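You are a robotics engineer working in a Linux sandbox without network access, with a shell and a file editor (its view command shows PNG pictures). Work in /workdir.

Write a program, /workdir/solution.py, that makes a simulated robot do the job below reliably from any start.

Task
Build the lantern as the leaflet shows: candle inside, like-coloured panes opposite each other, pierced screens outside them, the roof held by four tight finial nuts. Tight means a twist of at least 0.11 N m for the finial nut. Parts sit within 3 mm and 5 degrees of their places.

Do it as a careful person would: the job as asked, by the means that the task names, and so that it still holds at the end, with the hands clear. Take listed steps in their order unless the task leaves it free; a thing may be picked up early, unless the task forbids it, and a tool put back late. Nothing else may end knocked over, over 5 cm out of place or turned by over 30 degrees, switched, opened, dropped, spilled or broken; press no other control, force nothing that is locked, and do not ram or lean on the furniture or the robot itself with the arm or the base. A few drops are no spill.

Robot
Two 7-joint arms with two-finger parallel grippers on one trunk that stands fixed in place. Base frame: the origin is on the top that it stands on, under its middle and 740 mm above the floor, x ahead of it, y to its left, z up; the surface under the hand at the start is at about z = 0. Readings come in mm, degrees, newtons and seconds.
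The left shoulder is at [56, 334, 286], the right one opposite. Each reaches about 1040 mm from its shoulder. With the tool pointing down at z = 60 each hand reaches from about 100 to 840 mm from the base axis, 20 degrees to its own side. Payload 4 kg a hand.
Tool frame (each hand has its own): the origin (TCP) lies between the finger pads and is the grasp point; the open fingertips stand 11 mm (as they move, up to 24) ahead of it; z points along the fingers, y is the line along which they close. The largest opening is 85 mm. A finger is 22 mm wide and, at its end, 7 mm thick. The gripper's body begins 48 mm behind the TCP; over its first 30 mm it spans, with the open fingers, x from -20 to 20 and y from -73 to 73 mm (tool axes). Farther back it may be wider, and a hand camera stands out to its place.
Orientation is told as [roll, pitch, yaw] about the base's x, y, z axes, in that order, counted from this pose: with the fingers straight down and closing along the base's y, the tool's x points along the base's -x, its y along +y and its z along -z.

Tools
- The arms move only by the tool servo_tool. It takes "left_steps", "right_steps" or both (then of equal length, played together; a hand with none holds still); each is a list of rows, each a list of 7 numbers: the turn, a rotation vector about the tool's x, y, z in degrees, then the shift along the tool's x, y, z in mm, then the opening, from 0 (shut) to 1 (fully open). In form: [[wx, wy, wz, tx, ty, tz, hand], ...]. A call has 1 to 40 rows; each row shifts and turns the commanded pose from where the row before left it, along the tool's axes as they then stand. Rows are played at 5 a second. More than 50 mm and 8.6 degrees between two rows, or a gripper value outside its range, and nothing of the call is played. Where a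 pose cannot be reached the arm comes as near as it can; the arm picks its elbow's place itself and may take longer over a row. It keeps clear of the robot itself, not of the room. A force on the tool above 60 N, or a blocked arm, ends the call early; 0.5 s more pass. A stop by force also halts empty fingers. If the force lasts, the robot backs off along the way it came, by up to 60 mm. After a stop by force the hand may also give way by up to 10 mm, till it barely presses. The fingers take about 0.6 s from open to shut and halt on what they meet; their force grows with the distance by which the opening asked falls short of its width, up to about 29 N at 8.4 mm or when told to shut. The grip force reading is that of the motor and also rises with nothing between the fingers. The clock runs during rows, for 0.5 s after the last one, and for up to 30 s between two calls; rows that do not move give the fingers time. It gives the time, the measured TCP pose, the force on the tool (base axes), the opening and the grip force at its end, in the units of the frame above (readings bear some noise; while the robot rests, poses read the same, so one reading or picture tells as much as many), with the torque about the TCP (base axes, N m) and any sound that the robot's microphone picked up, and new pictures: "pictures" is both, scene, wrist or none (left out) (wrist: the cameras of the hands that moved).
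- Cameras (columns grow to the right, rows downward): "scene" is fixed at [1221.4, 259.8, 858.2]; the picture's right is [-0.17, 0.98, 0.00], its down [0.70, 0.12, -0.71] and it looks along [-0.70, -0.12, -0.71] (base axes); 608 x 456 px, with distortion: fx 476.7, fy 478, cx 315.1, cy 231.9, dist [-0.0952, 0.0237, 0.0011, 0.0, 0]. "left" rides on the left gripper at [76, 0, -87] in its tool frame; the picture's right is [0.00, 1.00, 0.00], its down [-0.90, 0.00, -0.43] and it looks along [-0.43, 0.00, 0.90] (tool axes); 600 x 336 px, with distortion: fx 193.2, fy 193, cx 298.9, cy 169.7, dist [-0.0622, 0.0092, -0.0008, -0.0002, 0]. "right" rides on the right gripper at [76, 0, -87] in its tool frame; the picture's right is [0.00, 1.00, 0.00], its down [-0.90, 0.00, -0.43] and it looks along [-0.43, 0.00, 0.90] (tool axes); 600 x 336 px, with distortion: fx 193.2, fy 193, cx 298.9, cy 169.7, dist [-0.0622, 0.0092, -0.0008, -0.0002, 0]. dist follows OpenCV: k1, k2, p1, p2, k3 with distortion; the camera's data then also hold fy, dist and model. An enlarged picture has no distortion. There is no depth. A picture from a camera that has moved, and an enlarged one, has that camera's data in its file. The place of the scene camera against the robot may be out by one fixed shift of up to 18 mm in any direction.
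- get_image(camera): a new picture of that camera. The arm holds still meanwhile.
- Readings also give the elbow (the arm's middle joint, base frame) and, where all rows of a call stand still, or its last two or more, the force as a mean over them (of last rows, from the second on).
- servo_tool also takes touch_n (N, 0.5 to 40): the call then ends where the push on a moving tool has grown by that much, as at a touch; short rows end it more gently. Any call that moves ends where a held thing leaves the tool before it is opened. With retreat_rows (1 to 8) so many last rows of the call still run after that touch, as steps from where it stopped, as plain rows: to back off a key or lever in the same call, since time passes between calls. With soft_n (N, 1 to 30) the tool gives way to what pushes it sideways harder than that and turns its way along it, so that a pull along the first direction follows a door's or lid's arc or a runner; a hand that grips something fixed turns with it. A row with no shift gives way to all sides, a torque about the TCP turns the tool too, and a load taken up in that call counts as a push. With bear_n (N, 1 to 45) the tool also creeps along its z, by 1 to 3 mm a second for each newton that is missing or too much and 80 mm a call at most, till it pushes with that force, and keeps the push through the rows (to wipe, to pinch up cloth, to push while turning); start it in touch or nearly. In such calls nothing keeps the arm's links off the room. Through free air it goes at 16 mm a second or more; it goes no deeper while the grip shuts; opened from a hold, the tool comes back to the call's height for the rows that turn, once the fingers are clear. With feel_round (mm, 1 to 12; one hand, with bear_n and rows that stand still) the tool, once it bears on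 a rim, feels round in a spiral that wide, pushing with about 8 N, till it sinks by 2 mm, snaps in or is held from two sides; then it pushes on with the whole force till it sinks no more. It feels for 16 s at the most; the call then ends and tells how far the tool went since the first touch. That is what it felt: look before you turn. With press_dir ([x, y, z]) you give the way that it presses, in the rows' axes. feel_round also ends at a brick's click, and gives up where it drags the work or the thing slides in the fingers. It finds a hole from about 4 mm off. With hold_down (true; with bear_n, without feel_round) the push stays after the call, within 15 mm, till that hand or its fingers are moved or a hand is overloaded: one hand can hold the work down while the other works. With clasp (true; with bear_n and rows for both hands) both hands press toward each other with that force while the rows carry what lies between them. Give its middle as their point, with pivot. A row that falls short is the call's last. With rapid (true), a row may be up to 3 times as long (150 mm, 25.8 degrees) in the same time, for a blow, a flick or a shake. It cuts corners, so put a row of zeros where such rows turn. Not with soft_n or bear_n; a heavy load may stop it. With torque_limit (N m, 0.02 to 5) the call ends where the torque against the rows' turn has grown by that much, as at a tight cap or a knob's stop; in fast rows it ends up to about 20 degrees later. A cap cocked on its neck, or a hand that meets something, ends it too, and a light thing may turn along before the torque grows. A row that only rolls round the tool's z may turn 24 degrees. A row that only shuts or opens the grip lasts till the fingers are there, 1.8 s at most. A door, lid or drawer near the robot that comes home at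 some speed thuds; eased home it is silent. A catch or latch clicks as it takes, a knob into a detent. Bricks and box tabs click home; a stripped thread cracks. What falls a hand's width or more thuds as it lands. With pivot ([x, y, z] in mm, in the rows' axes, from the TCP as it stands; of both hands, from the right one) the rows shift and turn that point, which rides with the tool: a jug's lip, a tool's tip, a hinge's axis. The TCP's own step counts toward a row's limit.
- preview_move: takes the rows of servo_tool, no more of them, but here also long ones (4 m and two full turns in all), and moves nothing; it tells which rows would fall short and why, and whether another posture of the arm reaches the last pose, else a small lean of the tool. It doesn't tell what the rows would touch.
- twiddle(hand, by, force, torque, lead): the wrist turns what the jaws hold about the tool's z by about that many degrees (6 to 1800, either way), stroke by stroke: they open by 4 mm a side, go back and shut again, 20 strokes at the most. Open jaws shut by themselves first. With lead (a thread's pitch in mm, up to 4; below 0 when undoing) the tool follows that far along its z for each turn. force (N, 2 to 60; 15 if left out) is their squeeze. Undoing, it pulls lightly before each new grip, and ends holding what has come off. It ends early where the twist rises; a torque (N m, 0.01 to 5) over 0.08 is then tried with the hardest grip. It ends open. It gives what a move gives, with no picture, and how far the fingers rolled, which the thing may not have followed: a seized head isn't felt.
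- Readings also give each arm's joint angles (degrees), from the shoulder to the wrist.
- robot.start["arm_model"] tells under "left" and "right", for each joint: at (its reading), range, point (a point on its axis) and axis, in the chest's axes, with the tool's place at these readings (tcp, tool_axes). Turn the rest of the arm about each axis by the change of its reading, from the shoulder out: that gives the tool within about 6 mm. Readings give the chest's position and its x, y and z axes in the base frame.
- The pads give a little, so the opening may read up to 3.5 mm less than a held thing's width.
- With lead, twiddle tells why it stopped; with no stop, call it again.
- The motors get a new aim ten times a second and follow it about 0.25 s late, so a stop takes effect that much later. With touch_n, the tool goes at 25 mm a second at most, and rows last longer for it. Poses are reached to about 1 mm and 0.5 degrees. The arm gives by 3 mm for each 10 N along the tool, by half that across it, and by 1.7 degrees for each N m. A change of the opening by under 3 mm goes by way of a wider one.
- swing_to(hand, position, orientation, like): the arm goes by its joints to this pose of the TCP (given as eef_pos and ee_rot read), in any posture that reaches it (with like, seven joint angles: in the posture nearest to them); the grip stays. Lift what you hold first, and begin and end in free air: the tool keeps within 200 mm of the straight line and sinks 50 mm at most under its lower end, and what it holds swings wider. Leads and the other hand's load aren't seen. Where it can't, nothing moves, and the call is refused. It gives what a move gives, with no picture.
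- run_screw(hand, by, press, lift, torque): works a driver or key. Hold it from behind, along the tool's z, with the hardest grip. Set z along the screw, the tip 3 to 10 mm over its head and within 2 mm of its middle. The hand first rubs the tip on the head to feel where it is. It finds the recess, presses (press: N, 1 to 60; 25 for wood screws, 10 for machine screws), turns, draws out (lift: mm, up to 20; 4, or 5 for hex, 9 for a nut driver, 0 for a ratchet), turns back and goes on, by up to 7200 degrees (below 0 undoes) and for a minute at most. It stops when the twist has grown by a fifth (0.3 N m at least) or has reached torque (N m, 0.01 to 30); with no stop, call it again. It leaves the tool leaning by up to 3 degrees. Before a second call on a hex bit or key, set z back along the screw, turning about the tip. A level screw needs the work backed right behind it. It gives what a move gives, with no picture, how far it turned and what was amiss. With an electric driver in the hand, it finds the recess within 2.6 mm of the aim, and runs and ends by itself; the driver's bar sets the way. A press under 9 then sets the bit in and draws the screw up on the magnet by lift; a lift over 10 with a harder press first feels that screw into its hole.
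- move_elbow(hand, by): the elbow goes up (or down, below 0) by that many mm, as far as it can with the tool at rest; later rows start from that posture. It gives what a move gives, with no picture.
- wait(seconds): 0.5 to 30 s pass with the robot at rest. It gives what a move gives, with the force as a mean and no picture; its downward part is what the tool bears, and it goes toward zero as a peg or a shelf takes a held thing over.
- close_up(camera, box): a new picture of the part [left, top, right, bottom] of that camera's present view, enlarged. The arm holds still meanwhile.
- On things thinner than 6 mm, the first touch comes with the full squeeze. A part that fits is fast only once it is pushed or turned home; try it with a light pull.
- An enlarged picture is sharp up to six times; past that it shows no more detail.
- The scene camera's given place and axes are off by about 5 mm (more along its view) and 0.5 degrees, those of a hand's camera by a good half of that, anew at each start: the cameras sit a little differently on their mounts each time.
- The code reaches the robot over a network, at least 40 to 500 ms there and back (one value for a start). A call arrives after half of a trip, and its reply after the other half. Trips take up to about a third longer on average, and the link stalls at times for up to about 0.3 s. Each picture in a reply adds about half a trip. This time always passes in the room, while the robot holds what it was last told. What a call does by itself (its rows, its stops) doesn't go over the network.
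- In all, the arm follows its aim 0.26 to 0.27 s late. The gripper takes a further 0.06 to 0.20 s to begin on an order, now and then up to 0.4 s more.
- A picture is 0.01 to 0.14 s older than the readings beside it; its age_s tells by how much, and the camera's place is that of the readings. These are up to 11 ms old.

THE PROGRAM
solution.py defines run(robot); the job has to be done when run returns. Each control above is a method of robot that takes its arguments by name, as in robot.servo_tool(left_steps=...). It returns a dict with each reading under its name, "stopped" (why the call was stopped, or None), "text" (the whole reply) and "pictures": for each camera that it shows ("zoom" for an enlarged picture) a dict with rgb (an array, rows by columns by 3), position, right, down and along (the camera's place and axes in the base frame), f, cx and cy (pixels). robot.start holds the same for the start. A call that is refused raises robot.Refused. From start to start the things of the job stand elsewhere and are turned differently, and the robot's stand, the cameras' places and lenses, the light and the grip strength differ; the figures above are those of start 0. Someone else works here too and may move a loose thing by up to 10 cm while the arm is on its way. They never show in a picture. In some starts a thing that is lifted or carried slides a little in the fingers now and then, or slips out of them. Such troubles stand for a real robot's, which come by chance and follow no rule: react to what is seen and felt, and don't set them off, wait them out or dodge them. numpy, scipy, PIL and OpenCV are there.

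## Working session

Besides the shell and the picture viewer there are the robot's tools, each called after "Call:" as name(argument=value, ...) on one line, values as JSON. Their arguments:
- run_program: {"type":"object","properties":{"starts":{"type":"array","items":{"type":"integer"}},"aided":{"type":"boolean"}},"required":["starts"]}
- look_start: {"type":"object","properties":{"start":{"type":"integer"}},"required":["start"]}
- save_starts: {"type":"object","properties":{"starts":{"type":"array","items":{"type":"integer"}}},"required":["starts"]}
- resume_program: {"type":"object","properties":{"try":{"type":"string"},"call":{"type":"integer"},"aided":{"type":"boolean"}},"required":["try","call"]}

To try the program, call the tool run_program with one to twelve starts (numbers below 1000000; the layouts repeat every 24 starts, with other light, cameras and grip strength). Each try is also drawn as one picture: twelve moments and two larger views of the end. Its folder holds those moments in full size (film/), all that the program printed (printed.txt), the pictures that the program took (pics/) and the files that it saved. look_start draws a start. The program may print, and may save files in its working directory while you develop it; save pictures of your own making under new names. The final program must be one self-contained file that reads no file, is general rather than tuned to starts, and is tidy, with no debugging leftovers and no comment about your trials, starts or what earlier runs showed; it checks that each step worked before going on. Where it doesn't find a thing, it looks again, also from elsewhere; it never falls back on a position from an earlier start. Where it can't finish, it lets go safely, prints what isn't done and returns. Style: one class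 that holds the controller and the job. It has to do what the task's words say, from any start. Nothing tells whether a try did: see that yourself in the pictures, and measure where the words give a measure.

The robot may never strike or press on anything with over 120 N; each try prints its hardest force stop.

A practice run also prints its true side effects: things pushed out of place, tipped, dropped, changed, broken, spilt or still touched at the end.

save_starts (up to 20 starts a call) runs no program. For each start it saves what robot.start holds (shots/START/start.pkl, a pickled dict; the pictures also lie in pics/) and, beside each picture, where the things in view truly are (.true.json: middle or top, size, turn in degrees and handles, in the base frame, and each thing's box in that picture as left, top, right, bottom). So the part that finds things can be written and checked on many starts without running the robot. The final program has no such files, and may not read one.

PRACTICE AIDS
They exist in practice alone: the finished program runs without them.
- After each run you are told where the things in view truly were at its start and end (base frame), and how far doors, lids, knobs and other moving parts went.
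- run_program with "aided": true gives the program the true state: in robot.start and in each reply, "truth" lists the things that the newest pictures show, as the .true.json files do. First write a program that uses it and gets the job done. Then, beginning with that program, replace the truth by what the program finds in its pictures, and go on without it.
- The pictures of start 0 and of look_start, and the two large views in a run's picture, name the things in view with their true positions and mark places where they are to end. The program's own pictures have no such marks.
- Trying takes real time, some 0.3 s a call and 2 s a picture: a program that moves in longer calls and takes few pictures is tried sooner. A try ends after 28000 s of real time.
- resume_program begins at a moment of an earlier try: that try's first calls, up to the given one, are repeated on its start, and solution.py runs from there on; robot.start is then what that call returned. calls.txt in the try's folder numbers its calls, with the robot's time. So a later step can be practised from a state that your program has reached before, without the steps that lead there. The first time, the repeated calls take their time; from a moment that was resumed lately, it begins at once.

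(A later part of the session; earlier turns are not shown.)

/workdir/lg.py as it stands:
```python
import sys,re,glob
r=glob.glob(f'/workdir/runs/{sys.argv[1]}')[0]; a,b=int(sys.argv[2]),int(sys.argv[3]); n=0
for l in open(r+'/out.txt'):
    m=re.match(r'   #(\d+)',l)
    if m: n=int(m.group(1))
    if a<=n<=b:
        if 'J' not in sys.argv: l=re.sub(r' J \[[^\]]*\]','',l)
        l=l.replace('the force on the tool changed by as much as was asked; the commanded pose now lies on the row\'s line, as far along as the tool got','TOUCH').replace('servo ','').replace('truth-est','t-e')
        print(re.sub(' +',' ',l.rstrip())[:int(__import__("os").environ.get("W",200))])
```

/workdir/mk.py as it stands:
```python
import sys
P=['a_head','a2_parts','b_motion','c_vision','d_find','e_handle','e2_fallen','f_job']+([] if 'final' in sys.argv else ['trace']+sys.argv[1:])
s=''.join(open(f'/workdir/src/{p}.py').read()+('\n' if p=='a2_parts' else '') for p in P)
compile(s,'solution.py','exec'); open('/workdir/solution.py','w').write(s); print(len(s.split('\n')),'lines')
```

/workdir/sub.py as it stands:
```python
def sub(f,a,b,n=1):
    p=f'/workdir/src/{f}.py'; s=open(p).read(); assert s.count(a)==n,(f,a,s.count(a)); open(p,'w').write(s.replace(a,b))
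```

```bash
cd /workdir; python3 - <<'E'
from sub import sub
sub('trace', """            r = s.last = getattr(s.r, n)(**k)
""", """            try:
                r = s.last = getattr(s.r, n)(**k)
            except s.r.Refused as e:
                print(f'   #{s.n} REFUSED', n, {a: b for a, b in k.items() if 'steps' not in a}, e); s.n -= 1
                raise
""")
E
python3 mk.py
```

```text
1459 lines
```

Call:
run_program(starts=[93,96,106,107,108,109,110,111,112,113,114,115])

```text
start 93: the program ran to its end; ended at 2081 s after 578 calls; force stops 0; side effects: none; picture: runs/040_start93/film.png
truly, at the start (base frame, mm): lantern frame middle [491.0, 35.0, 80.0], turned -70.0 degrees; pierced screen middle [268.0, -246.0, 70.0], turned -49.0 degrees; pierced screen middle [307.0, -212.0, 70.0], turned -49.0 degrees; pierced screen middle [347.0, -178.0, 70.0], turned -49.0 degrees; pierced screen middle [386.0, -144.0, 70.0], turned -49.0 degrees; orange pane middle [184.0, -147.0, 70.0], turned -49.0 degrees; purple pane middle [223.0, -113.0, 70.0], turned -49.0 degrees; orange pane middle [263.0, -79.0, 70.0], turned -49.0 degrees; purple pane middle [302.0, -45.0, 70.0], turned -49.0 degrees; pillar candle middle [617.0, 361.0, 51.0], turned -172.0 degrees; lantern roof middle [573.0, 233.0, 48.0], turned -135.0 degrees; finial nut middle [697.0, 49.0, 15.0], turned -172.0 degrees; finial nut middle [759.0, 107.0, 15.0], turned 43.0 degrees; finial nut middle [701.0, 243.0, 23.0], turned 119.0 degrees; finial nut middle [772.0, 321.0, 15.0], turned 89.0 degrees; lantern leaflet middle [477.0, 486.0, 133.0], turned 58.0 degrees
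truly, at the end (base frame, mm): lantern frame middle [490.0, 36.0, 80.0], turned -71.0 degrees; pierced screen middle [544.0, 55.0, 80.0], turned -71.0 degrees; pierced screen middle [508.0, -19.0, 80.0], turned -161.0 degrees; pierced screen middle [435.0, 18.0, 80.0], turned -72.0 degrees; pierced screen middle [471.0, 91.0, 80.0], turned -161.0 degrees; orange pane middle [507.0, -12.0, 80.0], turned 19.0 degrees; purple pane middle [538.0, 53.0, 80.0], turned -71.0 degrees; purple pane middle [442.0, 20.0, 80.0], turned -71.0 degrees; pillar candle middle [489.0, 37.0, 61.0], turned 177.0 degrees; lantern roof middle [489.0, 36.0, 186.0], turned -162.0 degrees; finial nut middle [456.0, -32.0, 164.0], turned 176.0 degrees; finial nut middle [558.0, 2.0, 164.0], turned 94.0 degrees; finial nut middle [523.0, 105.0, 164.0], turned 93.0 degrees; finial nut middle [421.0, 70.0, 164.0], turned 69.0 degrees; lantern leaflet middle [477.0, 486.0, 133.0], turned 58.0 degrees; lantern sheet board middle [296.0, -145.0, 15.0], turned 43.0 degrees
TROUBLE 81 the orange pane slipped out of the fingers
TROUBLE 155 the orange pane slipped out of the fingers
TROUBLE 171 the fingers don't get round the orange pane
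TROUBLE 214 the fingers missed the orange pane
The lantern is built. 578 calls

start 96: the program ran to its end; ended at 1612 s after 451 calls; force stops 0; side effects: none; picture: runs/040_start96/film.png
truly, at the start (base frame, mm): lantern frame middle [372.0, 148.0, 80.0], turned -17.0 degrees; pierced screen middle [281.0, -242.0, 70.0], turned -42.0 degrees; pierced screen middle [316.0, -203.0, 70.0], turned -42.0 degrees; pierced screen middle [351.0, -164.0, 70.0], turned -42.0 degrees; pierced screen middle [386.0, -126.0, 70.0], turned -42.0 degrees; orange pane middle [185.0, -154.0, 70.0], turned -42.0 degrees; purple pane middle [220.0, -115.0, 70.0], turned -42.0 degrees; orange pane middle [255.0, -77.0, 70.0], turned -42.0 degrees; purple pane middle [290.0, -38.0, 70.0], turned -42.0 degrees; pillar candle middle [726.0, 308.0, 51.0], turned -8.0 degrees; lantern roof middle [572.0, 276.0, 48.0], turned -139.0 degrees; finial nut middle [558.0, 141.0, 15.0], turned 70.0 degrees; finial nut middle [603.0, 2.0, 15.0], turned -34.0 degrees; finial nut middle [755.0, 163.0, 23.0], turned 25.0 degrees; finial nut middle [785.0, 102.0, 15.0], turned 142.0 degrees; lantern leaflet middle [498.0, 502.0, 133.0], turned 52.0 degrees
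truly, at the end (base frame, mm): lantern frame middle [372.0, 150.0, 80.0], turned -16.0 degrees; pierced screen middle [388.0, 206.0, 80.0], turned 164.0 degrees; pierced screen middle [428.0, 134.0, 80.0], turned -106.0 degrees; pierced screen middle [356.0, 94.0, 80.0], turned 164.0 degrees; pierced screen middle [317.0, 166.0, 80.0], turned -106.0 degrees; orange pane middle [421.0, 135.0, 80.0], turned -106.0 degrees; purple pane middle [386.0, 198.0, 80.0], turned 164.0 degrees; orange pane middle [323.0, 164.0, 80.0], turned -106.0 degrees; purple pane middle [359.0, 102.0, 80.0], turned 164.0 degrees; pillar candle middle [373.0, 149.0, 61.0], turned -54.0 degrees; lantern roof middle [371.0, 150.0, 186.0], turned -106.0 degrees; finial nut middle [335.0, 217.0, 164.0], turned 89.0 degrees; finial nut middle [409.0, 83.0, 164.0], turned -24.0 degrees; finial nut middle [305.0, 113.0, 164.0], turned -8.0 degrees; finial nut middle [439.0, 187.0, 164.0], turned -137.0 degrees; lantern leaflet middle [498.0, 502.0, 133.0], turned 52.0 degrees
TROUBLE 405 the nut has been moved
The lantern is built. 451 calls

start 106: the program ran to its end; ended at 1804 s after 468 calls; force stops 0; side effects: none; picture: runs/040_start106/film.png
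truly, at the start (base frame, mm): lantern frame middle [454.0, 39.0, 80.0], turned 145.0 degrees; pierced screen middle [264.0, -245.0, 70.0], turned -41.0 degrees; pierced screen middle [298.0, -205.0, 70.0], turned -41.0 degrees; pierced screen middle [332.0, -166.0, 70.0], turned -41.0 degrees; pierced screen middle [366.0, -126.0, 70.0], turned -41.0 degrees; orange pane middle [166.0, -160.0, 70.0], turned -41.0 degrees; purple pane middle [200.0, -120.0, 70.0], turned -41.0 degrees; orange pane middle [234.0, -81.0, 70.0], turned -41.0 degrees; purple pane middle [268.0, -41.0, 70.0], turned -41.0 degrees; pillar candle middle [720.0, 356.0, 51.0], turned -126.0 degrees; lantern roof middle [566.0, 255.0, 48.0], turned 56.0 degrees; finial nut middle [560.0, -17.0, 15.0], turned 152.0 degrees; finial nut middle [734.0, 139.0, 23.0], turned -97.0 degrees; finial nut middle [786.0, 199.0, 23.0], turned -1.0 degrees; finial nut middle [829.0, 243.0, 23.0], turned 52.0 degrees; lantern leaflet middle [452.0, 467.0, 133.0], turned 45.0 degrees
truly, at the end (base frame, mm): lantern frame middle [453.0, 39.0, 80.0], turned 144.0 degrees; pierced screen middle [486.0, 87.0, 80.0], turned -36.0 degrees; pierced screen middle [500.0, 5.0, 80.0], turned -126.0 degrees; pierced screen middle [419.0, -8.0, 80.0], turned -36.0 degrees; pierced screen middle [406.0, 73.0, 80.0], turned -126.0 degrees; orange pane middle [494.0, 9.0, 80.0], turned -126.0 degrees; purple pane middle [482.0, 81.0, 80.0], turned -36.0 degrees; orange pane middle [411.0, 68.0, 80.0], turned -126.0 degrees; purple pane middle [423.0, -3.0, 80.0], turned -36.0 degrees; pillar candle middle [451.0, 40.0, 61.0], turned -162.0 degrees; lantern roof middle [453.0, 39.0, 186.0], turned 54.0 degrees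; finial nut middle [440.0, 114.0, 164.0], turned -130.0 degrees; finial nut middle [465.0, -36.0, 164.0], turned -99.0 degrees; finial nut middle [377.0, 27.0, 164.0], turned -41.0 degrees; finial nut middle [528.0, 51.0, 164.0], turned -50.0 degrees; lantern leaflet middle [452.0, 467.0, 133.0], turned 45.0 degrees
The lantern is built. 468 calls

start 107: the program ran to its end; ended at 1722 s after 515 calls; force stops 0; side effects: none; picture: runs/040_start107/film.png
truly, at the start (base frame, mm): lantern frame middle [477.0, 0.0, 80.0], turned -57.0 degrees; pierced screen middle [271.0, -237.0, 70.0], turned -38.0 degrees; pierced screen middle [303.0, -196.0, 70.0], turned -38.0 degrees; pierced screen middle [336.0, -155.0, 70.0], turned -38.0 degrees; pierced screen middle [368.0, -115.0, 70.0], turned -38.0 degrees; orange pane middle [170.0, -155.0, 70.0], turned -38.0 degrees; purple pane middle [202.0, -115.0, 70.0], turned -38.0 degrees; orange pane middle [234.0, -74.0, 70.0], turned -38.0 degrees; purple pane middle [267.0, -33.0, 70.0], turned -38.0 degrees; pillar candle middle [682.0, 301.0, 51.0], turned -158.0 degrees; lantern roof middle [565.0, 209.0, 48.0], turned 168.0 degrees; finial nut middle [619.0, -20.0, 15.0], turned -18.0 degrees; finial nut middle [734.0, 68.0, 10.0], turned 158.0 degrees; finial nut middle [835.0, 185.0, 15.0], turned -86.0 degrees; finial nut middle [756.0, 251.0, 23.0], turned 143.0 degrees; lantern sheet board middle [269.0, -135.0, 15.0], turned 52.0 degrees
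truly, at the end (base frame, mm): lantern frame middle [479.0, 2.0, 80.0], turned -56.0 degrees; pierced screen middle [527.0, 35.0, 80.0], turned -56.0 degrees; pierced screen middle [512.0, -46.0, 80.0], turned -146.0 degrees; pierced screen middle [431.0, -30.0, 80.0], turned -56.0 degrees; pierced screen middle [447.0, 49.0, 80.0], turned -146.0 degrees; orange pane middle [508.0, -41.0, 80.0], turned -146.0 degrees; purple pane middle [521.0, 31.0, 80.0], turned -56.0 degrees; orange pane middle [451.0, 45.0, 80.0], turned -146.0 degrees; purple pane middle [437.0, -26.0, 80.0], turned -56.0 degrees; pillar candle middle [479.0, 1.0, 61.0], turned -144.0 degrees; lantern roof middle [480.0, 2.0, 186.0], turned 124.0 degrees; finial nut middle [493.0, 77.0, 164.0], turned -63.0 degrees; finial nut middle [404.0, 16.0, 164.0], turned -173.0 degrees; finial nut middle [554.0, -12.0, 164.0], turned -112.0 degrees; finial nut middle [465.0, -73.0, 164.0], turned 84.0 degrees; lantern leaflet middle [482.0, 512.0, 133.0], turned 40.0 degrees
TROUBLE 414 the nut has been moved
The lantern is built. 515 calls

start 108: the program ran to its end; ended at 1507 s after 416 calls; force stops 0; side effects: none; picture: runs/040_start108/film.png
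truly, at the start (base frame, mm): lantern frame middle [307.0, 173.0, 80.0], turned 25.0 degrees; pierced screen middle [222.0, -201.0, 70.0], turned -46.0 degrees; pierced screen middle [260.0, -165.0, 70.0], turned -46.0 degrees; pierced screen middle [297.0, -128.0, 70.0], turned -46.0 degrees; pierced screen middle [334.0, -92.0, 70.0], turned -46.0 degrees; orange pane middle [132.0, -107.0, 70.0], turned -46.0 degrees; purple pane middle [170.0, -71.0, 70.0], turned -46.0 degrees; orange pane middle [207.0, -34.0, 70.0], turned -46.0 degrees; purple pane middle [244.0, 2.0, 70.0], turned -46.0 degrees; pillar candle middle [684.0, 481.0, 43.0], turned 93.0 degrees; lantern roof middle [544.0, 272.0, 48.0], turned -134.0 degrees; finial nut middle [454.0, 22.0, 15.0], turned -172.0 degrees; finial nut middle [686.0, 97.0, 15.0], turned -136.0 degrees; finial nut middle [735.0, 158.0, 15.0], turned 176.0 degrees; finial nut middle [787.0, 260.0, 23.0], turned 1.0 degrees; lantern leaflet middle [441.0, 531.0, 133.0], turned 31.0 degrees
truly, at the end (base frame, mm): lantern frame middle [306.0, 172.0, 80.0], turned 25.0 degrees; pierced screen middle [359.0, 197.0, 80.0], turned -65.0 degrees; pierced screen middle [331.0, 120.0, 80.0], turned -155.0 degrees; pierced screen middle [254.0, 148.0, 80.0], turned -65.0 degrees; pierced screen middle [282.0, 225.0, 80.0], turned -155.0 degrees; orange pane middle [328.0, 125.0, 80.0], turned -155.0 degrees; purple pane middle [353.0, 194.0, 80.0], turned -65.0 degrees; orange pane middle [286.0, 218.0, 80.0], turned -155.0 degrees; purple pane middle [261.0, 151.0, 80.0], turned -65.0 degrees; pillar candle middle [307.0, 171.0, 61.0], turned 35.0 degrees; lantern roof middle [306.0, 171.0, 186.0], turned -155.0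 degrees; finial nut middle [332.0, 244.0, 164.0], turned -153.0 degrees; finial nut middle [280.0, 101.0, 164.0], turned -147.0 degrees; finial nut middle [235.0, 198.0, 164.0], turned 166.0 degrees; finial nut middle [378.0, 146.0, 164.0], turned 29.0 degrees; lantern leaflet middle [441.0, 531.0, 133.0], turned 31.0 degrees
The lantern is built. 416 calls

start 109: the program ran to its end; ended at 1626 s after 410 calls; force stops 0; side effects: none; picture: runs/040_start109/film.png
truly, at the start (base frame, mm): lantern frame middle [385.0, 108.0, 80.0], turned 129.0 degrees; pierced screen middle [273.0, -235.0, 70.0], turned -42.0 degrees; pierced screen middle [308.0, -197.0, 70.0], turned -42.0 degrees; pierced screen middle [343.0, -159.0, 70.0], turned -42.0 degrees; pierced screen middle [378.0, -120.0, 70.0], turned -42.0 degrees; orange pane middle [178.0, -147.0, 70.0], turned -42.0 degrees; purple pane middle [213.0, -109.0, 70.0], turned -42.0 degrees; orange pane middle [248.0, -70.0, 70.0], turned -42.0 degrees; purple pane middle [283.0, -32.0, 70.0], turned -42.0 degrees; pillar candle middle [696.0, 410.0, 43.0], turned 176.0 degrees; lantern roof middle [586.0, 260.0, 48.0], turned -137.0 degrees; finial nut middle [553.0, 1.0, 15.0], turned 168.0 degrees; finial nut middle [643.0, 31.0, 15.0], turned -65.0 degrees; finial nut middle [759.0, 123.0, 11.0], turned 39.0 degrees; finial nut middle [722.0, 307.0, 23.0], turned 153.0 degrees; lantern sheet board middle [278.0, -133.0, 15.0], turned 48.0 degrees
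truly, at the end (base frame, mm): lantern frame middle [384.0, 108.0, 80.0], turned 129.0 degrees; pierced screen middle [428.0, 145.0, 80.0], turned -51.0 degrees; pierced screen middle [421.0, 64.0, 80.0], turned -141.0 degrees; pierced screen middle [338.0, 71.0, 80.0], turned -51.0 degrees; pierced screen middle [347.0, 154.0, 80.0], turned -141.0 degrees; orange pane middle [415.0, 68.0, 80.0], turned -141.0 degrees; purple pane middle [423.0, 141.0, 80.0], turned -51.0 degrees; orange pane middle [352.0, 148.0, 80.0], turned -141.0 degrees; purple pane middle [344.0, 76.0, 80.0], turned -51.0 degrees; pillar candle middle [384.0, 108.0, 61.0], turned 175.0 degrees; lantern roof middle [384.0, 108.0, 186.0], turned -141.0 degrees; finial nut middle [391.0, 184.0, 164.0], turned -168.0 degrees; finial nut middle [376.0, 32.0, 164.0], turned -70.0 degrees; finial nut middle [459.0, 101.0, 164.0], turned 77.0 degrees; finial nut middle [308.0, 116.0, 164.0], turned 135.0 degrees; lantern leaflet middle [470.0, 523.0, 133.0], turned 62.0 degrees
The lantern is built. 410 calls

start 110: the program ran to its end; ended at 1672 s after 469 calls; force stops 0; side effects: none; picture: runs/040_start110/film.png
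truly, at the start (base frame, mm): lantern frame middle [352.0, 130.0, 80.0], turned 123.0 degrees; pierced screen middle [253.0, -228.0, 70.0], turned -53.0 degrees; pierced screen middle [295.0, -196.0, 70.0], turned -53.0 degrees; pierced screen middle [336.0, -165.0, 70.0], turned -53.0 degrees; pierced screen middle [378.0, -134.0, 70.0], turned -53.0 degrees; orange pane middle [176.0, -123.0, 70.0], turned -53.0 degrees; purple pane middle [217.0, -92.0, 70.0], turned -53.0 degrees; orange pane middle [259.0, -61.0, 70.0], turned -53.0 degrees; purple pane middle [300.0, -29.0, 70.0], turned -53.0 degrees; pillar candle middle [737.0, 432.0, 43.0], turned -118.0 degrees; lantern roof middle [565.0, 194.0, 48.0], turned 141.0 degrees; finial nut middle [650.0, 70.0, 23.0], turned -57.0 degrees; finial nut middle [685.0, 87.0, 23.0], turned 41.0 degrees; finial nut middle [761.0, 137.0, 23.0], turned 42.0 degrees; finial nut middle [768.0, 369.0, 15.0], turned 46.0 degrees; lantern leaflet middle [466.0, 479.0, 133.0], turned 55.0 degrees
truly, at the end (base frame, mm): lantern frame middle [352.0, 129.0, 80.0], turned 123.0 degrees; pierced screen middle [400.0, 161.0, 80.0], turned -57.0 degrees; pierced screen middle [383.0, 80.0, 80.0], turned -148.0 degrees; pierced screen middle [303.0, 97.0, 80.0], turned -58.0 degrees; pierced screen middle [321.0, 178.0, 80.0], turned -148.0 degrees; orange pane middle [380.0, 86.0, 80.0], turned -147.0 degrees; purple pane middle [395.0, 157.0, 80.0], turned -57.0 degrees; orange pane middle [325.0, 172.0, 80.0], turned -148.0 degrees; purple pane middle [310.0, 101.0, 80.0], turned -57.0 degrees; pillar candle middle [352.0, 129.0, 61.0], turned -126.0 degrees; lantern roof middle [352.0, 128.0, 186.0], turned 123.0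 degrees; finial nut middle [368.0, 203.0, 164.0], turned -165.0 degrees; finial nut middle [335.0, 54.0, 164.0], turned 18.0 degrees; finial nut middle [426.0, 112.0, 164.0], turned 42.0 degrees; finial nut middle [277.0, 145.0, 164.0], turned 2.0 degrees; lantern leaflet middle [466.0, 479.0, 133.0], turned 55.0 degrees
TROUBLE 250 the roof slipped out of the fingers
TROUBLE 267 the roof slipped out of the fingers
TROUBLE 404 the fingers missed the nut
TROUBLE 431 the nut slipped out of the fingers
The lantern is built. 469 calls

start 111: the program ran to its end; ended at 1582 s after 427 calls; force stops 0; side effects: none; picture: runs/040_start111/film.png
truly, at the start (base frame, mm): lantern frame middle [395.0, 110.0, 80.0], turned -65.0 degrees; pierced screen middle [277.0, -240.0, 70.0], turned -45.0 degrees; pierced screen middle [314.0, -203.0, 70.0], turned -45.0 degrees; pierced screen middle [350.0, -166.0, 70.0], turned -45.0 degrees; pierced screen middle [387.0, -129.0, 70.0], turned -45.0 degrees; orange pane middle [185.0, -149.0, 70.0], turned -45.0 degrees; purple pane middle [222.0, -111.0, 70.0], turned -45.0 degrees; orange pane middle [258.0, -74.0, 70.0], turned -45.0 degrees; purple pane middle [295.0, -37.0, 70.0], turned -45.0 degrees; pillar candle middle [729.0, 418.0, 43.0], turned -106.0 degrees; lantern roof middle [565.0, 243.0, 48.0], turned -135.0 degrees; finial nut middle [624.0, 153.0, 23.0], turned -58.0 degrees; finial nut middle [716.0, 165.0, 23.0], turned -125.0 degrees; finial nut middle [699.0, 210.0, 23.0], turned 106.0 degrees; finial nut middle [834.0, 249.0, 15.0], turned 59.0 degrees; lantern leaflet middle [482.0, 511.0, 133.0], turned 48.0 degrees
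truly, at the end (base frame, mm): lantern frame middle [393.0, 109.0, 80.0], turned -67.0 degrees; pierced screen middle [446.0, 133.0, 80.0], turned -67.0 degrees; pierced screen middle [415.0, 56.0, 80.0], turned -157.0 degrees; pierced screen middle [339.0, 86.0, 80.0], turned -67.0 degrees; pierced screen middle [370.0, 162.0, 80.0], turned -157.0 degrees; orange pane middle [413.0, 62.0, 80.0], turned -157.0 degrees; purple pane middle [439.0, 130.0, 80.0], turned -67.0 degrees; orange pane middle [373.0, 155.0, 80.0], turned -157.0 degrees; purple pane middle [346.0, 90.0, 80.0], turned -67.0 degrees; pillar candle middle [393.0, 109.0, 61.0], turned 177.0 degrees; lantern roof middle [393.0, 109.0, 186.0], turned -157.0 degrees; finial nut middle [421.0, 180.0, 164.0], turned -71.0 degrees; finial nut middle [322.0, 137.0, 164.0], turned 170.0 degrees; finial nut middle [365.0, 38.0, 164.0], turned 89.0 degrees; finial nut middle [464.0, 81.0, 164.0], turned -24.0 degrees; lantern leaflet middle [482.0, 511.0, 133.0], turned 48.0 degrees
TROUBLE 55 the candle has been moved
The lantern is built. 427 calls

start 112: the program ran to its end; ended at 1506 s after 384 calls; force stops 0; side effects: none; picture: runs/040_start112/film.png
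truly, at the start (base frame, mm): lantern frame middle [365.0, 124.0, 80.0], turned 169.0 degrees; pierced screen middle [278.0, -244.0, 70.0], turned -40.0 degrees; pierced screen middle [312.0, -204.0, 70.0], turned -40.0 degrees; pierced screen middle [346.0, -165.0, 70.0], turned -40.0 degrees; pierced screen middle [379.0, -125.0, 70.0], turned -40.0 degrees; orange pane middle [180.0, -159.0, 70.0], turned -40.0 degrees; purple pane middle [214.0, -119.0, 70.0], turned -40.0 degrees; orange pane middle [247.0, -80.0, 70.0], turned -40.0 degrees; purple pane middle [281.0, -40.0, 70.0], turned -40.0 degrees; pillar candle middle [683.0, 328.0, 51.0], turned 152.0 degrees; lantern roof middle [573.0, 233.0, 48.0], turned -135.0 degrees; finial nut middle [553.0, 25.0, 15.0], turned -71.0 degrees; finial nut middle [597.0, -12.0, 15.0], turned 180.0 degrees; finial nut middle [688.0, 190.0, 23.0], turned -159.0 degrees; finial nut middle [750.0, 257.0, 23.0], turned 138.0 degrees; lantern sheet board middle [280.0, -142.0, 15.0], turned 50.0 degrees
truly, at the end (base frame, mm): lantern frame middle [362.0, 126.0, 80.0], turned 169.0 degrees; pierced screen middle [373.0, 184.0, 80.0], turned 170.0 degrees; pierced screen middle [418.0, 116.0, 80.0], turned -101.0 degrees; pierced screen middle [352.0, 70.0, 80.0], turned 169.0 degrees; pierced screen middle [305.0, 138.0, 80.0], turned -100.0 degrees; orange pane middle [413.0, 118.0, 80.0], turned -101.0 degrees; purple pane middle [372.0, 177.0, 80.0], turned 170.0 degrees; orange pane middle [312.0, 136.0, 80.0], turned -100.0 degrees; purple pane middle [353.0, 76.0, 80.0], turned 169.0 degrees; pillar candle middle [362.0, 128.0, 61.0], turned 109.0 degrees; lantern roof middle [361.0, 128.0, 186.0], turned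 -101.0 degrees; finial nut middle [319.0, 189.0, 164.0], turned -73.0 degrees; finial nut middle [405.0, 64.0, 164.0], turned -170.0 degrees; finial nut middle [299.0, 83.0, 164.0], turned 133.0 degrees; finial nut middle [425.0, 170.0, 164.0], turned 148.0 degrees; lantern leaflet middle [504.0, 502.0, 133.0], turned 46.0 degrees
The lantern is built. 384 calls

start 113: the program ran to its end; ended at 1684 s after 463 calls; force stops 0; side effects: none; picture: runs/040_start113/film.png
truly, at the start (base frame, mm): lantern frame middle [360.0, 137.0, 80.0], turned 81.0 degrees; pierced screen middle [262.0, -240.0, 70.0], turned -43.0 degrees; pierced screen middle [298.0, -202.0, 70.0], turned -43.0 degrees; pierced screen middle [333.0, -164.0, 70.0], turned -43.0 degrees; pierced screen middle [368.0, -126.0, 70.0], turned -43.0 degrees; orange pane middle [168.0, -151.0, 70.0], turned -43.0 degrees; purple pane middle [203.0, -113.0, 70.0], turned -43.0 degrees; orange pane middle [239.0, -75.0, 70.0], turned -43.0 degrees; purple pane middle [274.0, -37.0, 70.0], turned -43.0 degrees; pillar candle middle [697.0, 322.0, 51.0], turned 144.0 degrees; lantern roof middle [568.0, 244.0, 48.0], turned -136.0 degrees; finial nut middle [716.0, 61.0, 15.0], turned -66.0 degrees; finial nut middle [756.0, 94.0, 15.0], turned -3.0 degrees; finial nut middle [745.0, 211.0, 23.0], turned 67.0 degrees; finial nut middle [731.0, 273.0, 23.0], turned -72.0 degrees; lantern sheet board middle [268.0, -138.0, 15.0], turned 47.0 degrees
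truly, at the end (base frame, mm): lantern frame middle [357.0, 137.0, 80.0], turned 81.0 degrees; pierced screen middle [367.0, 195.0, 80.0], turned 171.0 degrees; pierced screen middle [414.0, 127.0, 80.0], turned -99.0 degrees; pierced screen middle [348.0, 80.0, 80.0], turned 171.0 degrees; pierced screen middle [300.0, 146.0, 80.0], turned 81.0 degrees; orange pane middle [408.0, 129.0, 80.0], turned -99.0 degrees; purple pane middle [366.0, 188.0, 80.0], turned 171.0 degrees; orange pane middle [308.0, 145.0, 80.0], turned -99.0 degrees; purple pane middle [349.0, 86.0, 80.0], turned 171.0 degrees; pillar candle middle [357.0, 137.0, 61.0], turned 105.0 degrees; lantern roof middle [358.0, 138.0, 186.0], turned -99.0 degrees; finial nut middle [295.0, 92.0, 164.0], turned -174.0 degrees; finial nut middle [419.0, 182.0, 164.0], turned 84.0 degrees; finial nut middle [402.0, 75.0, 164.0], turned 41.0 degrees; finial nut middle [313.0, 199.0, 164.0], turned -109.0 degrees; lantern leaflet middle [497.0, 494.0, 133.0], turned 53.0 degrees
TROUBLE 161 the screen slipped out of the fingers
The lantern is built. 463 calls

start 114: the program ran to its end; ended at 1503 s after 406 calls; force stops 0; side effects: none; picture: runs/040_start114/film.png
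truly, at the start (base frame, mm): lantern frame middle [450.0, 45.0, 80.0], turned -102.0 degrees; pierced screen middle [267.0, -234.0, 70.0], turned -44.0 degrees; pierced screen middle [303.0, -196.0, 70.0], turned -44.0 degrees; pierced screen middle [339.0, -159.0, 70.0], turned -44.0 degrees; pierced screen middle [375.0, -122.0, 70.0], turned -44.0 degrees; orange pane middle [174.0, -142.0, 70.0], turned -44.0 degrees; purple pane middle [210.0, -105.0, 70.0], turned -44.0 degrees; orange pane middle [247.0, -68.0, 70.0], turned -44.0 degrees; purple pane middle [283.0, -30.0, 70.0], turned -44.0 degrees; pillar candle middle [677.0, 351.0, 51.0], turned -88.0 degrees; lantern roof middle [572.0, 243.0, 48.0], turned -132.0 degrees; finial nut middle [572.0, -21.0, 15.0], turned 159.0 degrees; finial nut middle [740.0, 76.0, 15.0], turned -71.0 degrees; finial nut middle [723.0, 200.0, 23.0], turned -132.0 degrees; finial nut middle [695.0, 274.0, 23.0], turned 12.0 degrees; lantern sheet board middle [275.0, -132.0, 15.0], turned 46.0 degrees
truly, at the end (base frame, mm): lantern frame middle [448.0, 46.0, 80.0], turned -103.0 degrees; pierced screen middle [461.0, 101.0, 80.0], turned 167.0 degrees; pierced screen middle [505.0, 33.0, 80.0], turned -103.0 degrees; pierced screen middle [436.0, -11.0, 80.0], turned 167.0 degrees; pierced screen middle [392.0, 59.0, 80.0], turned -103.0 degrees; orange pane middle [498.0, 34.0, 80.0], turned -103.0 degrees; purple pane middle [460.0, 96.0, 80.0], turned 167.0 degrees; orange pane middle [399.0, 57.0, 80.0], turned -103.0 degrees; purple pane middle [437.0, -4.0, 80.0], turned 167.0 degrees; pillar candle middle [449.0, 45.0, 61.0], turned -130.0 degrees; lantern roof middle [449.0, 44.0, 186.0], turned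 -103.0 degrees; finial nut middle [407.0, 110.0, 164.0], turned 123.0 degrees; finial nut middle [513.0, 86.0, 164.0], turned 29.0 degrees; finial nut middle [384.0, 5.0, 164.0], turned 158.0 degrees; finial nut middle [489.0, -19.0, 164.0], turned 4.0 degrees; lantern leaflet middle [485.0, 479.0, 133.0], turned 50.0 degrees
The lantern is built. 406 calls

start 115: the program ran to its end; ended at 1588 s after 473 calls; force stops 0; side effects: none; picture: runs/040_start115/film.png
truly, at the start (base frame, mm): lantern frame middle [466.0, 14.0, 80.0], turned 98.0 degrees; pierced screen middle [231.0, -216.0, 70.0], turned -41.0 degrees; pierced screen middle [265.0, -177.0, 70.0], turned -41.0 degrees; pierced screen middle [299.0, -137.0, 70.0], turned -41.0 degrees; pierced screen middle [333.0, -98.0, 70.0], turned -41.0 degrees; orange pane middle [133.0, -130.0, 70.0], turned -41.0 degrees; purple pane middle [167.0, -91.0, 70.0], turned -41.0 degrees; orange pane middle [201.0, -52.0, 70.0], turned -41.0 degrees; purple pane middle [235.0, -12.0, 70.0], turned -41.0 degrees; pillar candle middle [723.0, 283.0, 51.0], turned 168.0 degrees; lantern roof middle [547.0, 239.0, 48.0], turned -8.0 degrees; finial nut middle [597.0, 97.0, 23.0], turned 106.0 degrees; finial nut middle [652.0, 143.0, 23.0], turned -39.0 degrees; finial nut middle [786.0, 164.0, 11.0], turned -165.0 degrees; finial nut middle [731.0, 390.0, 15.0], turned -161.0 degrees; lantern leaflet middle [412.0, 513.0, 133.0], turned 44.0 degrees
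truly, at the end (base frame, mm): lantern frame middle [466.0, 15.0, 80.0], turned 98.0 degrees; pierced screen middle [523.0, 23.0, 80.0], turned -81.0 degrees; pierced screen middle [475.0, -42.0, 80.0], turned -172.0 degrees; pierced screen middle [409.0, 6.0, 80.0], turned -82.0 degrees; pierced screen middle [458.0, 71.0, 80.0], turned -172.0 degrees; orange pane middle [474.0, -35.0, 80.0], turned -172.0 degrees; purple pane middle [516.0, 23.0, 80.0], turned -82.0 degrees; orange pane middle [458.0, 65.0, 80.0], turned -172.0 degrees; purple pane middle [416.0, 8.0, 80.0], turned -82.0 degrees; pillar candle middle [465.0, 15.0, 61.0], turned 126.0 degrees; lantern roof middle [465.0, 14.0, 186.0], turned -82.0 degrees; finial nut middle [511.0, 76.0, 164.0], turned 76.0 degrees; finial nut middle [420.0, -47.0, 164.0], turned -63.0 degrees; finial nut middle [527.0, -31.0, 164.0], turned 97.0 degrees; finial nut middle [404.0, 60.0, 164.0], turned -160.0 degrees; lantern leaflet middle [412.0, 513.0, 133.0], turned 44.0 degrees
TROUBLE 266 the fingers missed the nut
The lantern is built. 473 calls
```

```bash
cd /workdir; grep -H REFUSED runs/040_*/out.txt | cut -c1-250; echo "torque stops:"; grep -c "rose to the torque" runs/040_*/out.txt | tr '\n' ' '; echo; echo probes; grep -h "  probe" runs/040_*/out.txt | awk '{print $2}' | sort -n | sed -n '1p;$p'; echo; W=230 python3 lg.py 040_start110 396 440; echo ======; W=230 python3 lg.py 040_start115 256 280
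```

```text
torque stops:
runs/040_start106/out.txt:4 runs/040_start107/out.txt:4 runs/040_start108/out.txt:4 runs/040_start109/out.txt:4 runs/040_start110/out.txt:4 runs/040_start111/out.txt:4 runs/040_start112/out.txt:4 runs/040_start113/out.txt:4 runs/040_start114/out.txt:4 runs/040_start115/out.txt:4 runs/040_start93/out.txt:4 runs/040_start96/out.txt:4 
probes
-2.0
0.5

 #396 1363s l [753.1, 144.8, 257.5] [-2.2, 11.7, 130.9] o 35.2 F [-0.1, 0.0, -0.4]
 #397 1365s move_ l [753.0, 144.4, 258.3] [-2.2, 11.9, 130.9] o 35.2 F [0.0, 0.1, 0.2] left hand out of reach, approached as far as the arm can: row 1
 #398 1367s l [755.7, 149.8, 89.1] [0.0, 7.9, 130.3] o 35.2 F [0.7, -0.2, -0.3]
 match #399 nut 0.80 [760.7 138. 8. ] y130.0 t0.0
 confirm nut True [0.1 0.3 0. ]
 #400 1368s l [756.2, 148.5, 82.6] [0.0, 7.9, 130.3] o 35.2 F [-0.4, 0.3, 0.1]
 #401 1372s l [757.6, 137.3, 36.1] [0.0, 7.9, 129.8] o 35.2 F [-0.3, 0.1, -0.2]
 #402 1374s l [757.6, 137.2, 36.1] [0.0, 7.9, 129.8] o 0.0 F [0.0, -0.2, 0.7]
 #403 1376s l [757.6, 137.2, 36.1] [0.0, 7.9, 129.8] o 34.8 F [0.1, 0.0, -0.5]
 #404 1378s l [754.2, 144.6, 94.9] [-0.1, 8.0, 129.8] o 34.8 F [0.6, 0.9, -1.5]
nut 4: the fingers missed the nut
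 #405 1382s l [440.4, 401.0, 373.6] [0.1, 0.3, 180.0] o 34.8 F [0.4, 0.2, 0.9]
 #406 1384s r [339.7, -370.1, 375.2] [0.0, -0.1, 179.9] o 0.3 F [0.9, -0.6, -0.3]
STEP set_nut [] # 406 cpu 23
 #407 1387s l [667.5, 59.3, 292.1] [0.0, 4.6, 156.1] o 85.4 F [0.2, 1.0, -0.2]
 #409 1390s l [719.2, 250.3, 291.7] [-0.1, 4.7, 173.1] o 85.4 F [0.6, -0.2, 0.3]
 match #408 nut 0.00 [763.5 143.3 8. ] y0.0 t0.0
 match #410 nut 0.00 [763.5 143.3 8. ] y0.0 t0.0
 inspect left nut False [760.5 137.3 8. ] y130.0 t0.0
STEP sweep ['left'] # 410 cpu 23
 #411 1392s l [748.6, 156.9, 365.2] [0.2, 18.5, 166.3] o 85.4 F [0.1, -0.9, -0.5]
 #413 1394s l [652.1, 237.9, 381.2] [-0.2, 2.8, 170.5] o 85.4 F [0.8, -0.3, 0.7]
 #415 1397s l [583.4, 169.8, 381.6] [0.2, 0.1, 162.6] o 85.4 F [0.4, -0.1, 0.7]
 #417 1399s l [663.2, 94.5, 370.8] [-0.1, 9.4, 158.6] o 85.4 F [-0.6, -0.5, -0.2]
 #419 1401s l [728.8, 85.9, 284.1] [5.1, 11.1, -172.0] o 85.4 F [0.9, 0.9, 0.0]
 #421 1404s l [655.7, 286.0, 296.0] [-0.1, 0.0, -156.3] o 85.4 F [0.0, -0.1, -0.2]
 match #420 nut 0.76 [758.4 204.6 8. ] y0.0 t0.0
 match #422 nut 0.85 [758.4 204.6 8. ] y0.0 t0.0
 inspect left nut True [758.4 204.6 8. ] y0.0 t0.0
 choose nut ('take tw-34 lean0 hold', '[ 0. 0. 24.] y180.0 t180.0', False) 0.1s
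 #423 1409s l [758.0, 202.8, 256.9] [-6.2, 7.4, 128.8] o 35.3 F [-0.6, 0.0, 0.9]
 #424 1410s move_ l [757.9, 202.6, 257.2] [-6.2, 7.4, 128.8] o 35.3 F [0.1, -0.4, 0.1] left hand out of reach, approached as far as the arm can: row 1
 #425 1412s l [760.9, 205.5, 91.6] [-0.6, 0.8, 129.2] o 35.3 F [0.9, 0.2, 1.2]
 match #426 nut 0.69 [758.7 205.1 8. ] y130.0 t0.0
 confirm nut True [0.1 0.3 0. ]
 #427 1414s l [759.5, 206.2, 84.4] [-0.4, -0.1, 130.1] o 35.3 F [-0.4, -0.6, 0.5]
 #428 1418s l [758.0, 204.4, 32.2] [0.1, -0.1, 130.1] o 35.3 F [-0.5, -0.1, 0.4]
 #429 1419s l [758.1, 204.5, 32.4] [0.1, -0.1, 130.1] o 21.7 F [-0.6, -0.2, 0.9]
 match #430 nut 0.66 [758.1 204.8 8. ] y130.0 t0.0
 confirm nut True [-0.4 -0.2 0. ]
 #431 1421s l [761.0, 205.3, 61.5] [-0.4, 0.4, 130.1] o 0.0 F [1.5, 0.0, 7.7]
nut 4: the nut slipped out of the fingers
 #432 1423s l [749.4, 206.2, 67.7] [1.2, -0.7, 130.1] o 0.0 F [-1.1, -0.2, -4.5] stopped in row 3 (left hand): the held thing left the tool; the commanded pose is now the measured one
the left arm was stopped on its way
 #433 1427s l [433.6, 400.7, 390.0] [0.0, 2.3, 179.8] o 0.0 F [-0.6, 0.0, -0.5]
the left arm could not get to [440. 400. 376.]
 #434 1428s l [440.1, 399.2, 376.3] [0.4, 0.1, -179.7] o 0.0 F [0.2, 0.1, 0.5]
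 #435 1430s r [339.8, -369.7, 375.3] [0.0, -0.1, 179.9] o 0.3 F [-0.3, -0.1, 0.7]
STEP set_nut [] # 435 cpu 26
 #436 1433s l [671.3, 121.5, 293.3] [0.0, 0.9, 160.8] o 85.2 F [-1.1, -0.2, -0.2]
 #438 1436s l [703.5, 315.2, 294.2] [0.1, 0.9, 178.6] o 85.2 F [0.9, 1.3, -0.1]
 match #437 nut 0.75 [758.4 207.3 8. ] y0.0 t0.0
 match #439 nut 0.78 [758.4 207.3 8. ] y0.0 t0.0
 inspect left nut True [758.4 207.3 8. ] y0.0 t0.0
 choose nut ('take tw-54 lean0 hold', '[ 0. 0. 24.] y180.0 t180.0', False) 0.0s
 #440 1440s l [759.8, 207.9, 253.2] [-8.2, 4.6, 109.0] o 35.0 F [-0.1, 0.1, 0.0]
======
 #256 511s l [483.3, 37.6, 297.8] [-0.1, 0.0, 145.2] o 85.2 F [-0.3, 0.3, 0.0]
 #258 514s l [562.1, 213.3, 297.8] [0.0, -0.1, 167.0] o 85.2 F [0.9, -0.6, -0.5]
 match #257 nut 0.85 [597.2 97.6 8. ] y0.0 t0.0
 match #259 nut 0.80 [597.2 97.6 8. ] y0.0 t0.0
 inspect left nut True [597.2 97.6 8. ] y0.0 t0.0
 choose nut ('take tw10 lean0 hold', '[ 0. 0. 24.] y180.0 t180.0', False) 0.1s
 #260 517s l [596.7, 97.5, 92.1] [0.1, 0.0, 149.7] o 34.8 F [0.3, -0.3, -0.8]
 match #261 nut 0.89 [596.9 97.3 8. ] y150.0 t0.0
 confirm nut True [-0.1 -0.1 0. ]
 #262 518s l [596.3, 97.1, 84.0] [0.1, 0.0, 149.7] o 34.8 F [-0.3, -0.7, -0.8]
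 #263 522s l [597.0, 97.5, 32.8] [0.1, 0.1, 149.7] o 34.8 F [-0.4, -0.3, 0.3]
 #264 523s l [597.0, 97.5, 32.8] [0.1, 0.1, 150.2] o 0.1 F [0.7, -0.5, 0.6]
 #265 525s l [597.0, 97.5, 32.8] [0.1, 0.1, 150.2] o 34.6 F [0.2, -0.5, 0.5]
 #266 527s l [596.7, 97.4, 92.9] [0.1, 0.1, 150.2] o 34.6 F [0.1, 0.4, -0.7]
nut 1: the fingers missed the nut
 #267 530s l [438.5, 399.3, 377.1] [-0.1, 0.0, -179.9] o 34.6 F [1.3, 0.2, -0.3]
 #268 532s r [339.3, -370.0, 373.6] [0.0, 0.3, -179.9] o 0.2 F [-0.4, -0.5, -0.4]
STEP set_nut [] # 268 cpu 12
 #269 535s l [488.0, 38.6, 297.9] [0.0, 0.2, 146.0] o 85.2 F [0.2, 0.0, 0.2]
 #271 537s l [566.0, 215.1, 298.6] [0.1, 0.1, 167.0] o 85.2 F [0.1, 0.1, 0.0]
 match #270 nut 0.05 [575.2 88.7 19.5] y-85.2 t126.0
 match #272 nut 0.16 [575.2 88.7 19.5] y-85.2 t126.0
 inspect left nut False [597.1 97.4 8. ] y150.0 t0.0
STEP sweep ['left'] # 272 cpu 13
 #273 539s l [579.6, 133.1, 384.0] [0.1, 0.0, 159.5] o 85.2 F [0.3, -0.5, 0.0]
 #275 541s l [513.0, 200.4, 383.7] [0.0, 0.0, 163.9] o 85.2 F [0.7, 0.3, -0.1]
 #277 543s l [446.4, 132.6, 383.0] [-0.1, 0.3, 153.2] o 85.2 F [0.8, -0.5, -0.1]
 #279 545s l [513.2, 65.7, 383.5] [-0.1, 0.1, 150.0] o 85.2 F [0.4, 0.5, 0.8]
```

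```bash
cd /workdir; for s in 93 96 106 107 108 109 110 111 112 113 114 115; do echo == $s; grep -B1 " swing " runs/040_start$s/out.txt | grep "#" | sed 's/ o .* J / J /' | cut -c1-170; done; echo; grep -h -B3 "stopped on its way" runs/035_start7/out.txt runs/024_start29/out.txt runs/019_start7/out.txt runs/017_start5/out.txt 2>/dev/null | sed 's/ J \[[^]]*\]//' | cut -c1-300
```

```text
== 93
   #133 297s servo r [341.2, -370.2, 376.0] [0.1, 0.0, -179.7] J [-111    8 -111   96    8   87    0] 
   #134 303s swing r [340.2, -369.6, 376.0] [0.2, 0.0, -179.8] J [-3 -4  5 98  1 86  8] 
   #216 525s servo r [338.9, -371.0, 374.6] [-0.1, 0.0, -179.9] J [ -91   22 -109   97   20   90  -19] 
   #217 531s swing r [340.2, -369.8, 375.8] [0.1, 0.0, 179.9] J [-3 -4  5 98  0 86  8] 
   #268 656s servo r [340.0, -370.8, 374.1] [-0.1, 0.0, -180.0] J [-100   14 -107   97   13   88   -8] 
   #269 662s swing r [340.5, -370.4, 375.7] [-0.2, 0.0, -179.8] J [-4 -4  5 98  0 86  8] 
   #401 1007s servo r [341.9, -369.1, 373.7] [-0.3, 0.2, -179.7] J [ 62 -12  58 100  10  87  -5] 
   #402 1011s swing r [340.6, -370.2, 376.0] [0.1, 0.0, 179.9] J [ 1 -4  9 98  1 86  7] 
== 96
   #2 12s servo l [440.2, 399.9, 376.7] [0.1, -0.1, 179.7] J [125 -14 126  84  11  88   2] 
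   #3 19s swing l [439.3, 399.6, 375.3] [-0.1, 0.1, -179.9] J [-4 10  8 83 -1 87 12] 
   #235 516s servo r [340.0, -371.4, 374.0] [0.2, 0.0, -179.7] J [ 95  15 124 100 -12  89  31] 
   #236 522s swing r [340.1, -370.8, 375.3] [0.1, -0.1, -180.0] J [ 0 -4  7 98  1 86  8] 
== 106
   #2 12s servo l [439.7, 401.1, 374.3] [0.2, 0.0, 180.0] J [125 -13 127  84  10  87   2] 
   #3 20s swing l [439.9, 400.3, 375.8] [-0.1, 0.3, 180.0] J [-3 10  9 83 -2 87 12] 
   #233 581s servo r [339.3, -369.6, 373.8] [-0.3, 0.2, -180.0] J [ 78  26 122 100 -22  94  46] 
   #234 587s swing r [339.8, -369.6, 376.4] [0.0, -0.3, 179.9] J [ 4 -4 11 98  1 87  7] 
== 107
   #252 534s servo r [339.7, -369.8, 372.8] [0.0, 0.2, -180.0] J [ 71  32 124 100 -26  98  54] 
   #253 540s swing r [340.7, -370.2, 375.6] [0.1, 0.0, -179.8] J [ 4 -4 12 98  1 86  7] 
== 108
   #2 12s servo l [440.8, 399.8, 376.1] [0.2, 0.0, 179.8] J [122 -14 122  84  12  88   0] 
   #3 19s swing l [439.8, 399.8, 376.0] [-0.3, 0.2, 179.9] J [-5 10  7 83 -1 87 12] 
   #240 490s servo r [341.6, -369.3, 373.2] [0.0, 0.1, -179.9] J [ 78  25 121 100 -22  94  45] 
   #241 496s swing r [339.5, -370.4, 375.8] [-0.1, -0.1, -179.9] J [ 5 -5 12 98  1 86  7] 
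== 109
   #232 556s servo r [341.0, -369.6, 375.0] [-0.1, -0.3, -179.8] J [ 79  24 121  99 -20  94  43] 
   #233 562s swing r [340.7, -369.7, 375.9] [0.1, 0.1, -180.0] J [-1 -4  7 98  1 86  8] 
== 110
   #31 59s servo l [440.0, 401.7, 375.4] [-0.2, 0.1, -179.7] J [-59  23 -73  81  22  91 -12] 
   #32 63s swing l [439.9, 399.4, 375.8] [0.0, 0.2, -180.0] J [-6 10  6 83 -1 87 12] 
   #235 529s servo r [339.0, -369.3, 376.5] [0.2, -0.1, -179.8] J [ 64 -13  58  99  11  88  -7] 
   #236 533s swing r [340.3, -369.6, 376.2] [0.0, -0.1, 179.9] J [ 1 -4  8 98  1 86  7] 
== 111
   #31 57s servo l [439.3, 399.4, 376.5] [0.1, -0.1, -179.8] J [-53  18 -60  81  15  89  -5] 
   #32 61s swing l [439.8, 400.1, 375.3] [0.1, 0.0, 179.9] J [-6 10  6 83 -1 87 12] 
   #253 544s servo r [339.8, -368.1, 374.1] [0.0, 0.0, -179.9] J [ 73  30 123 100 -25  97  51] 
   #254 550s swing r [339.7, -370.0, 375.9] [0.2, 0.0, -179.9] J [ 1 -4  9 98  1 86  7] 
== 112
   #71 129s servo l [441.2, 400.2, 376.5] [0.0, 0.2, -179.8] J [-49  16 -52  81  12  88  -2] 
   #72 133s swing l [440.6, 399.8, 376.0] [0.2, 0.1, 179.9] J [-7 10  5 83 -1 87 12] 
   #233 518s servo r [340.1, -370.9, 373.4] [-0.2, 0.0, -179.9] J [100  13 126 100 -10  88  28] 
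   #234 524s swing r [340.5, -370.2, 376.0] [0.2, -0.2, 180.0] J [ 4 -4 11 98  1 86  7] 
== 113
   #339 915s servo l [439.9, 399.9, 375.0] [0.1, 0.2, 179.8] J [-51  16 -54  82  13  88  -3] 
   #340 918s swing l [439.6, 399.6, 376.2] [-0.1, 0.1, 179.8] J [-6 10  6 83 -1 87 12] 
== 114
   #232 471s servo r [338.7, -368.2, 372.6] [-0.1, 0.0, -179.7] J [ 71 -16  61 100  14  88 -11] 
   #233 475s swing r [339.9, -370.1, 375.7] [0.2, 0.2, -180.0] J [ 1 -5  8 98  1 86  7] 
== 115
   #2 12s servo l [439.6, 400.0, 375.3] [0.3, 0.0, 179.9] J [121 -15 121  84  12  88   0] 
   #3 18s swing l [440.4, 400.0, 376.3] [-0.2, -0.2, 179.9] J [-2 10 10 83 -2 88 12] 

   #156 427s servo r [142.6, -98.4, 112.7] [0.1, -0.2, -40.1] o 3.2 F [0.7, -0.1, 0.3] 
   #157 429s servo r [142.5, -98.7, 132.4] [0.1, -0.1, -40.1] o 3.2 F [-0.1, 0.4, -0.9] 
   #158 434s servo r [392.4, -4.0, 312.5] [4.3, 1.8, -143.1] o 3.2 F [-9.8, 4.0, 1.9] the left upper arm leant on something, up to 95 N | hardest press of base, trunk or arm so far: 92 N | stops so far: 1 | stopped in row 19 (left hand): the arm was blocked (upper arm on something outside); the comm
orange pane 2 the right arm was stopped on its way
--
   #224 715s servo r [176.1, -58.1, 111.5] [-0.2, 0.0, -40.2] o 3.1 F [0.0, -0.7, 0.4] hardest press of base, trunk or arm so far: 92 N | stops so far: 1
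   #225 717s servo r [176.4, -58.1, 131.3] [-0.2, 0.0, -40.1] o 3.1 F [-0.2, 0.0, -0.2] hardest press of base, trunk or arm so far: 92 N | stops so far: 1
   #226 721s servo r [461.7, 27.5, 309.8] [-8.9, -3.1, -70.8] o 3.1 F [-9.5, 2.3, 1.9] hardest press of base, trunk or arm so far: 92 N | stops so far: 2 | stopped in row 15 (right hand): the arm was blocked (hand on the other arm); the commanded pose is now the measured one
purple pane 2 the right arm was stopped on its way
--
  regard nut slid 0.2
     AFTER nut truth-est [ 0.5 -0.8  1. ] yaw -4.1 tilt 88 88.0
   #177 410s servo l [512.1, 318.8, 89.5] [-0.8, 50.7, 58.8] o 21.3 F [-0.4, 0.0, 0.6] the left upper arm leant on something, up to 67 N | hardest press of base, trunk or arm so far: 63 N | stops so far: 1 | stopped in row 37 (left hand): the arm was blocked (upper arm on something outside); the com
cycle 0: the left arm was stopped on its way
--
   #102 240s servo l [664.1, 414.1, 379.4] [-0.2, 3.5, -172.0] o 85.0 F [-0.2, 0.3, -1.2] 
   #104 243s servo l [640.2, 142.8, 378.4] [0.2, 3.4, 162.0] o 85.0 F [-0.3, -0.3, 0.0] 
   #106 247s servo l [524.5, -62.6, 380.6] [-1.0, 4.2, 138.1] o 85.0 F [0.7, 2.3, 1.0] stops so far: 1 | stopped in row 9 (left hand): the arm was blocked (hand on the other arm); the commanded pose is now the measured one
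the candle: the left arm was stopped on its way
```

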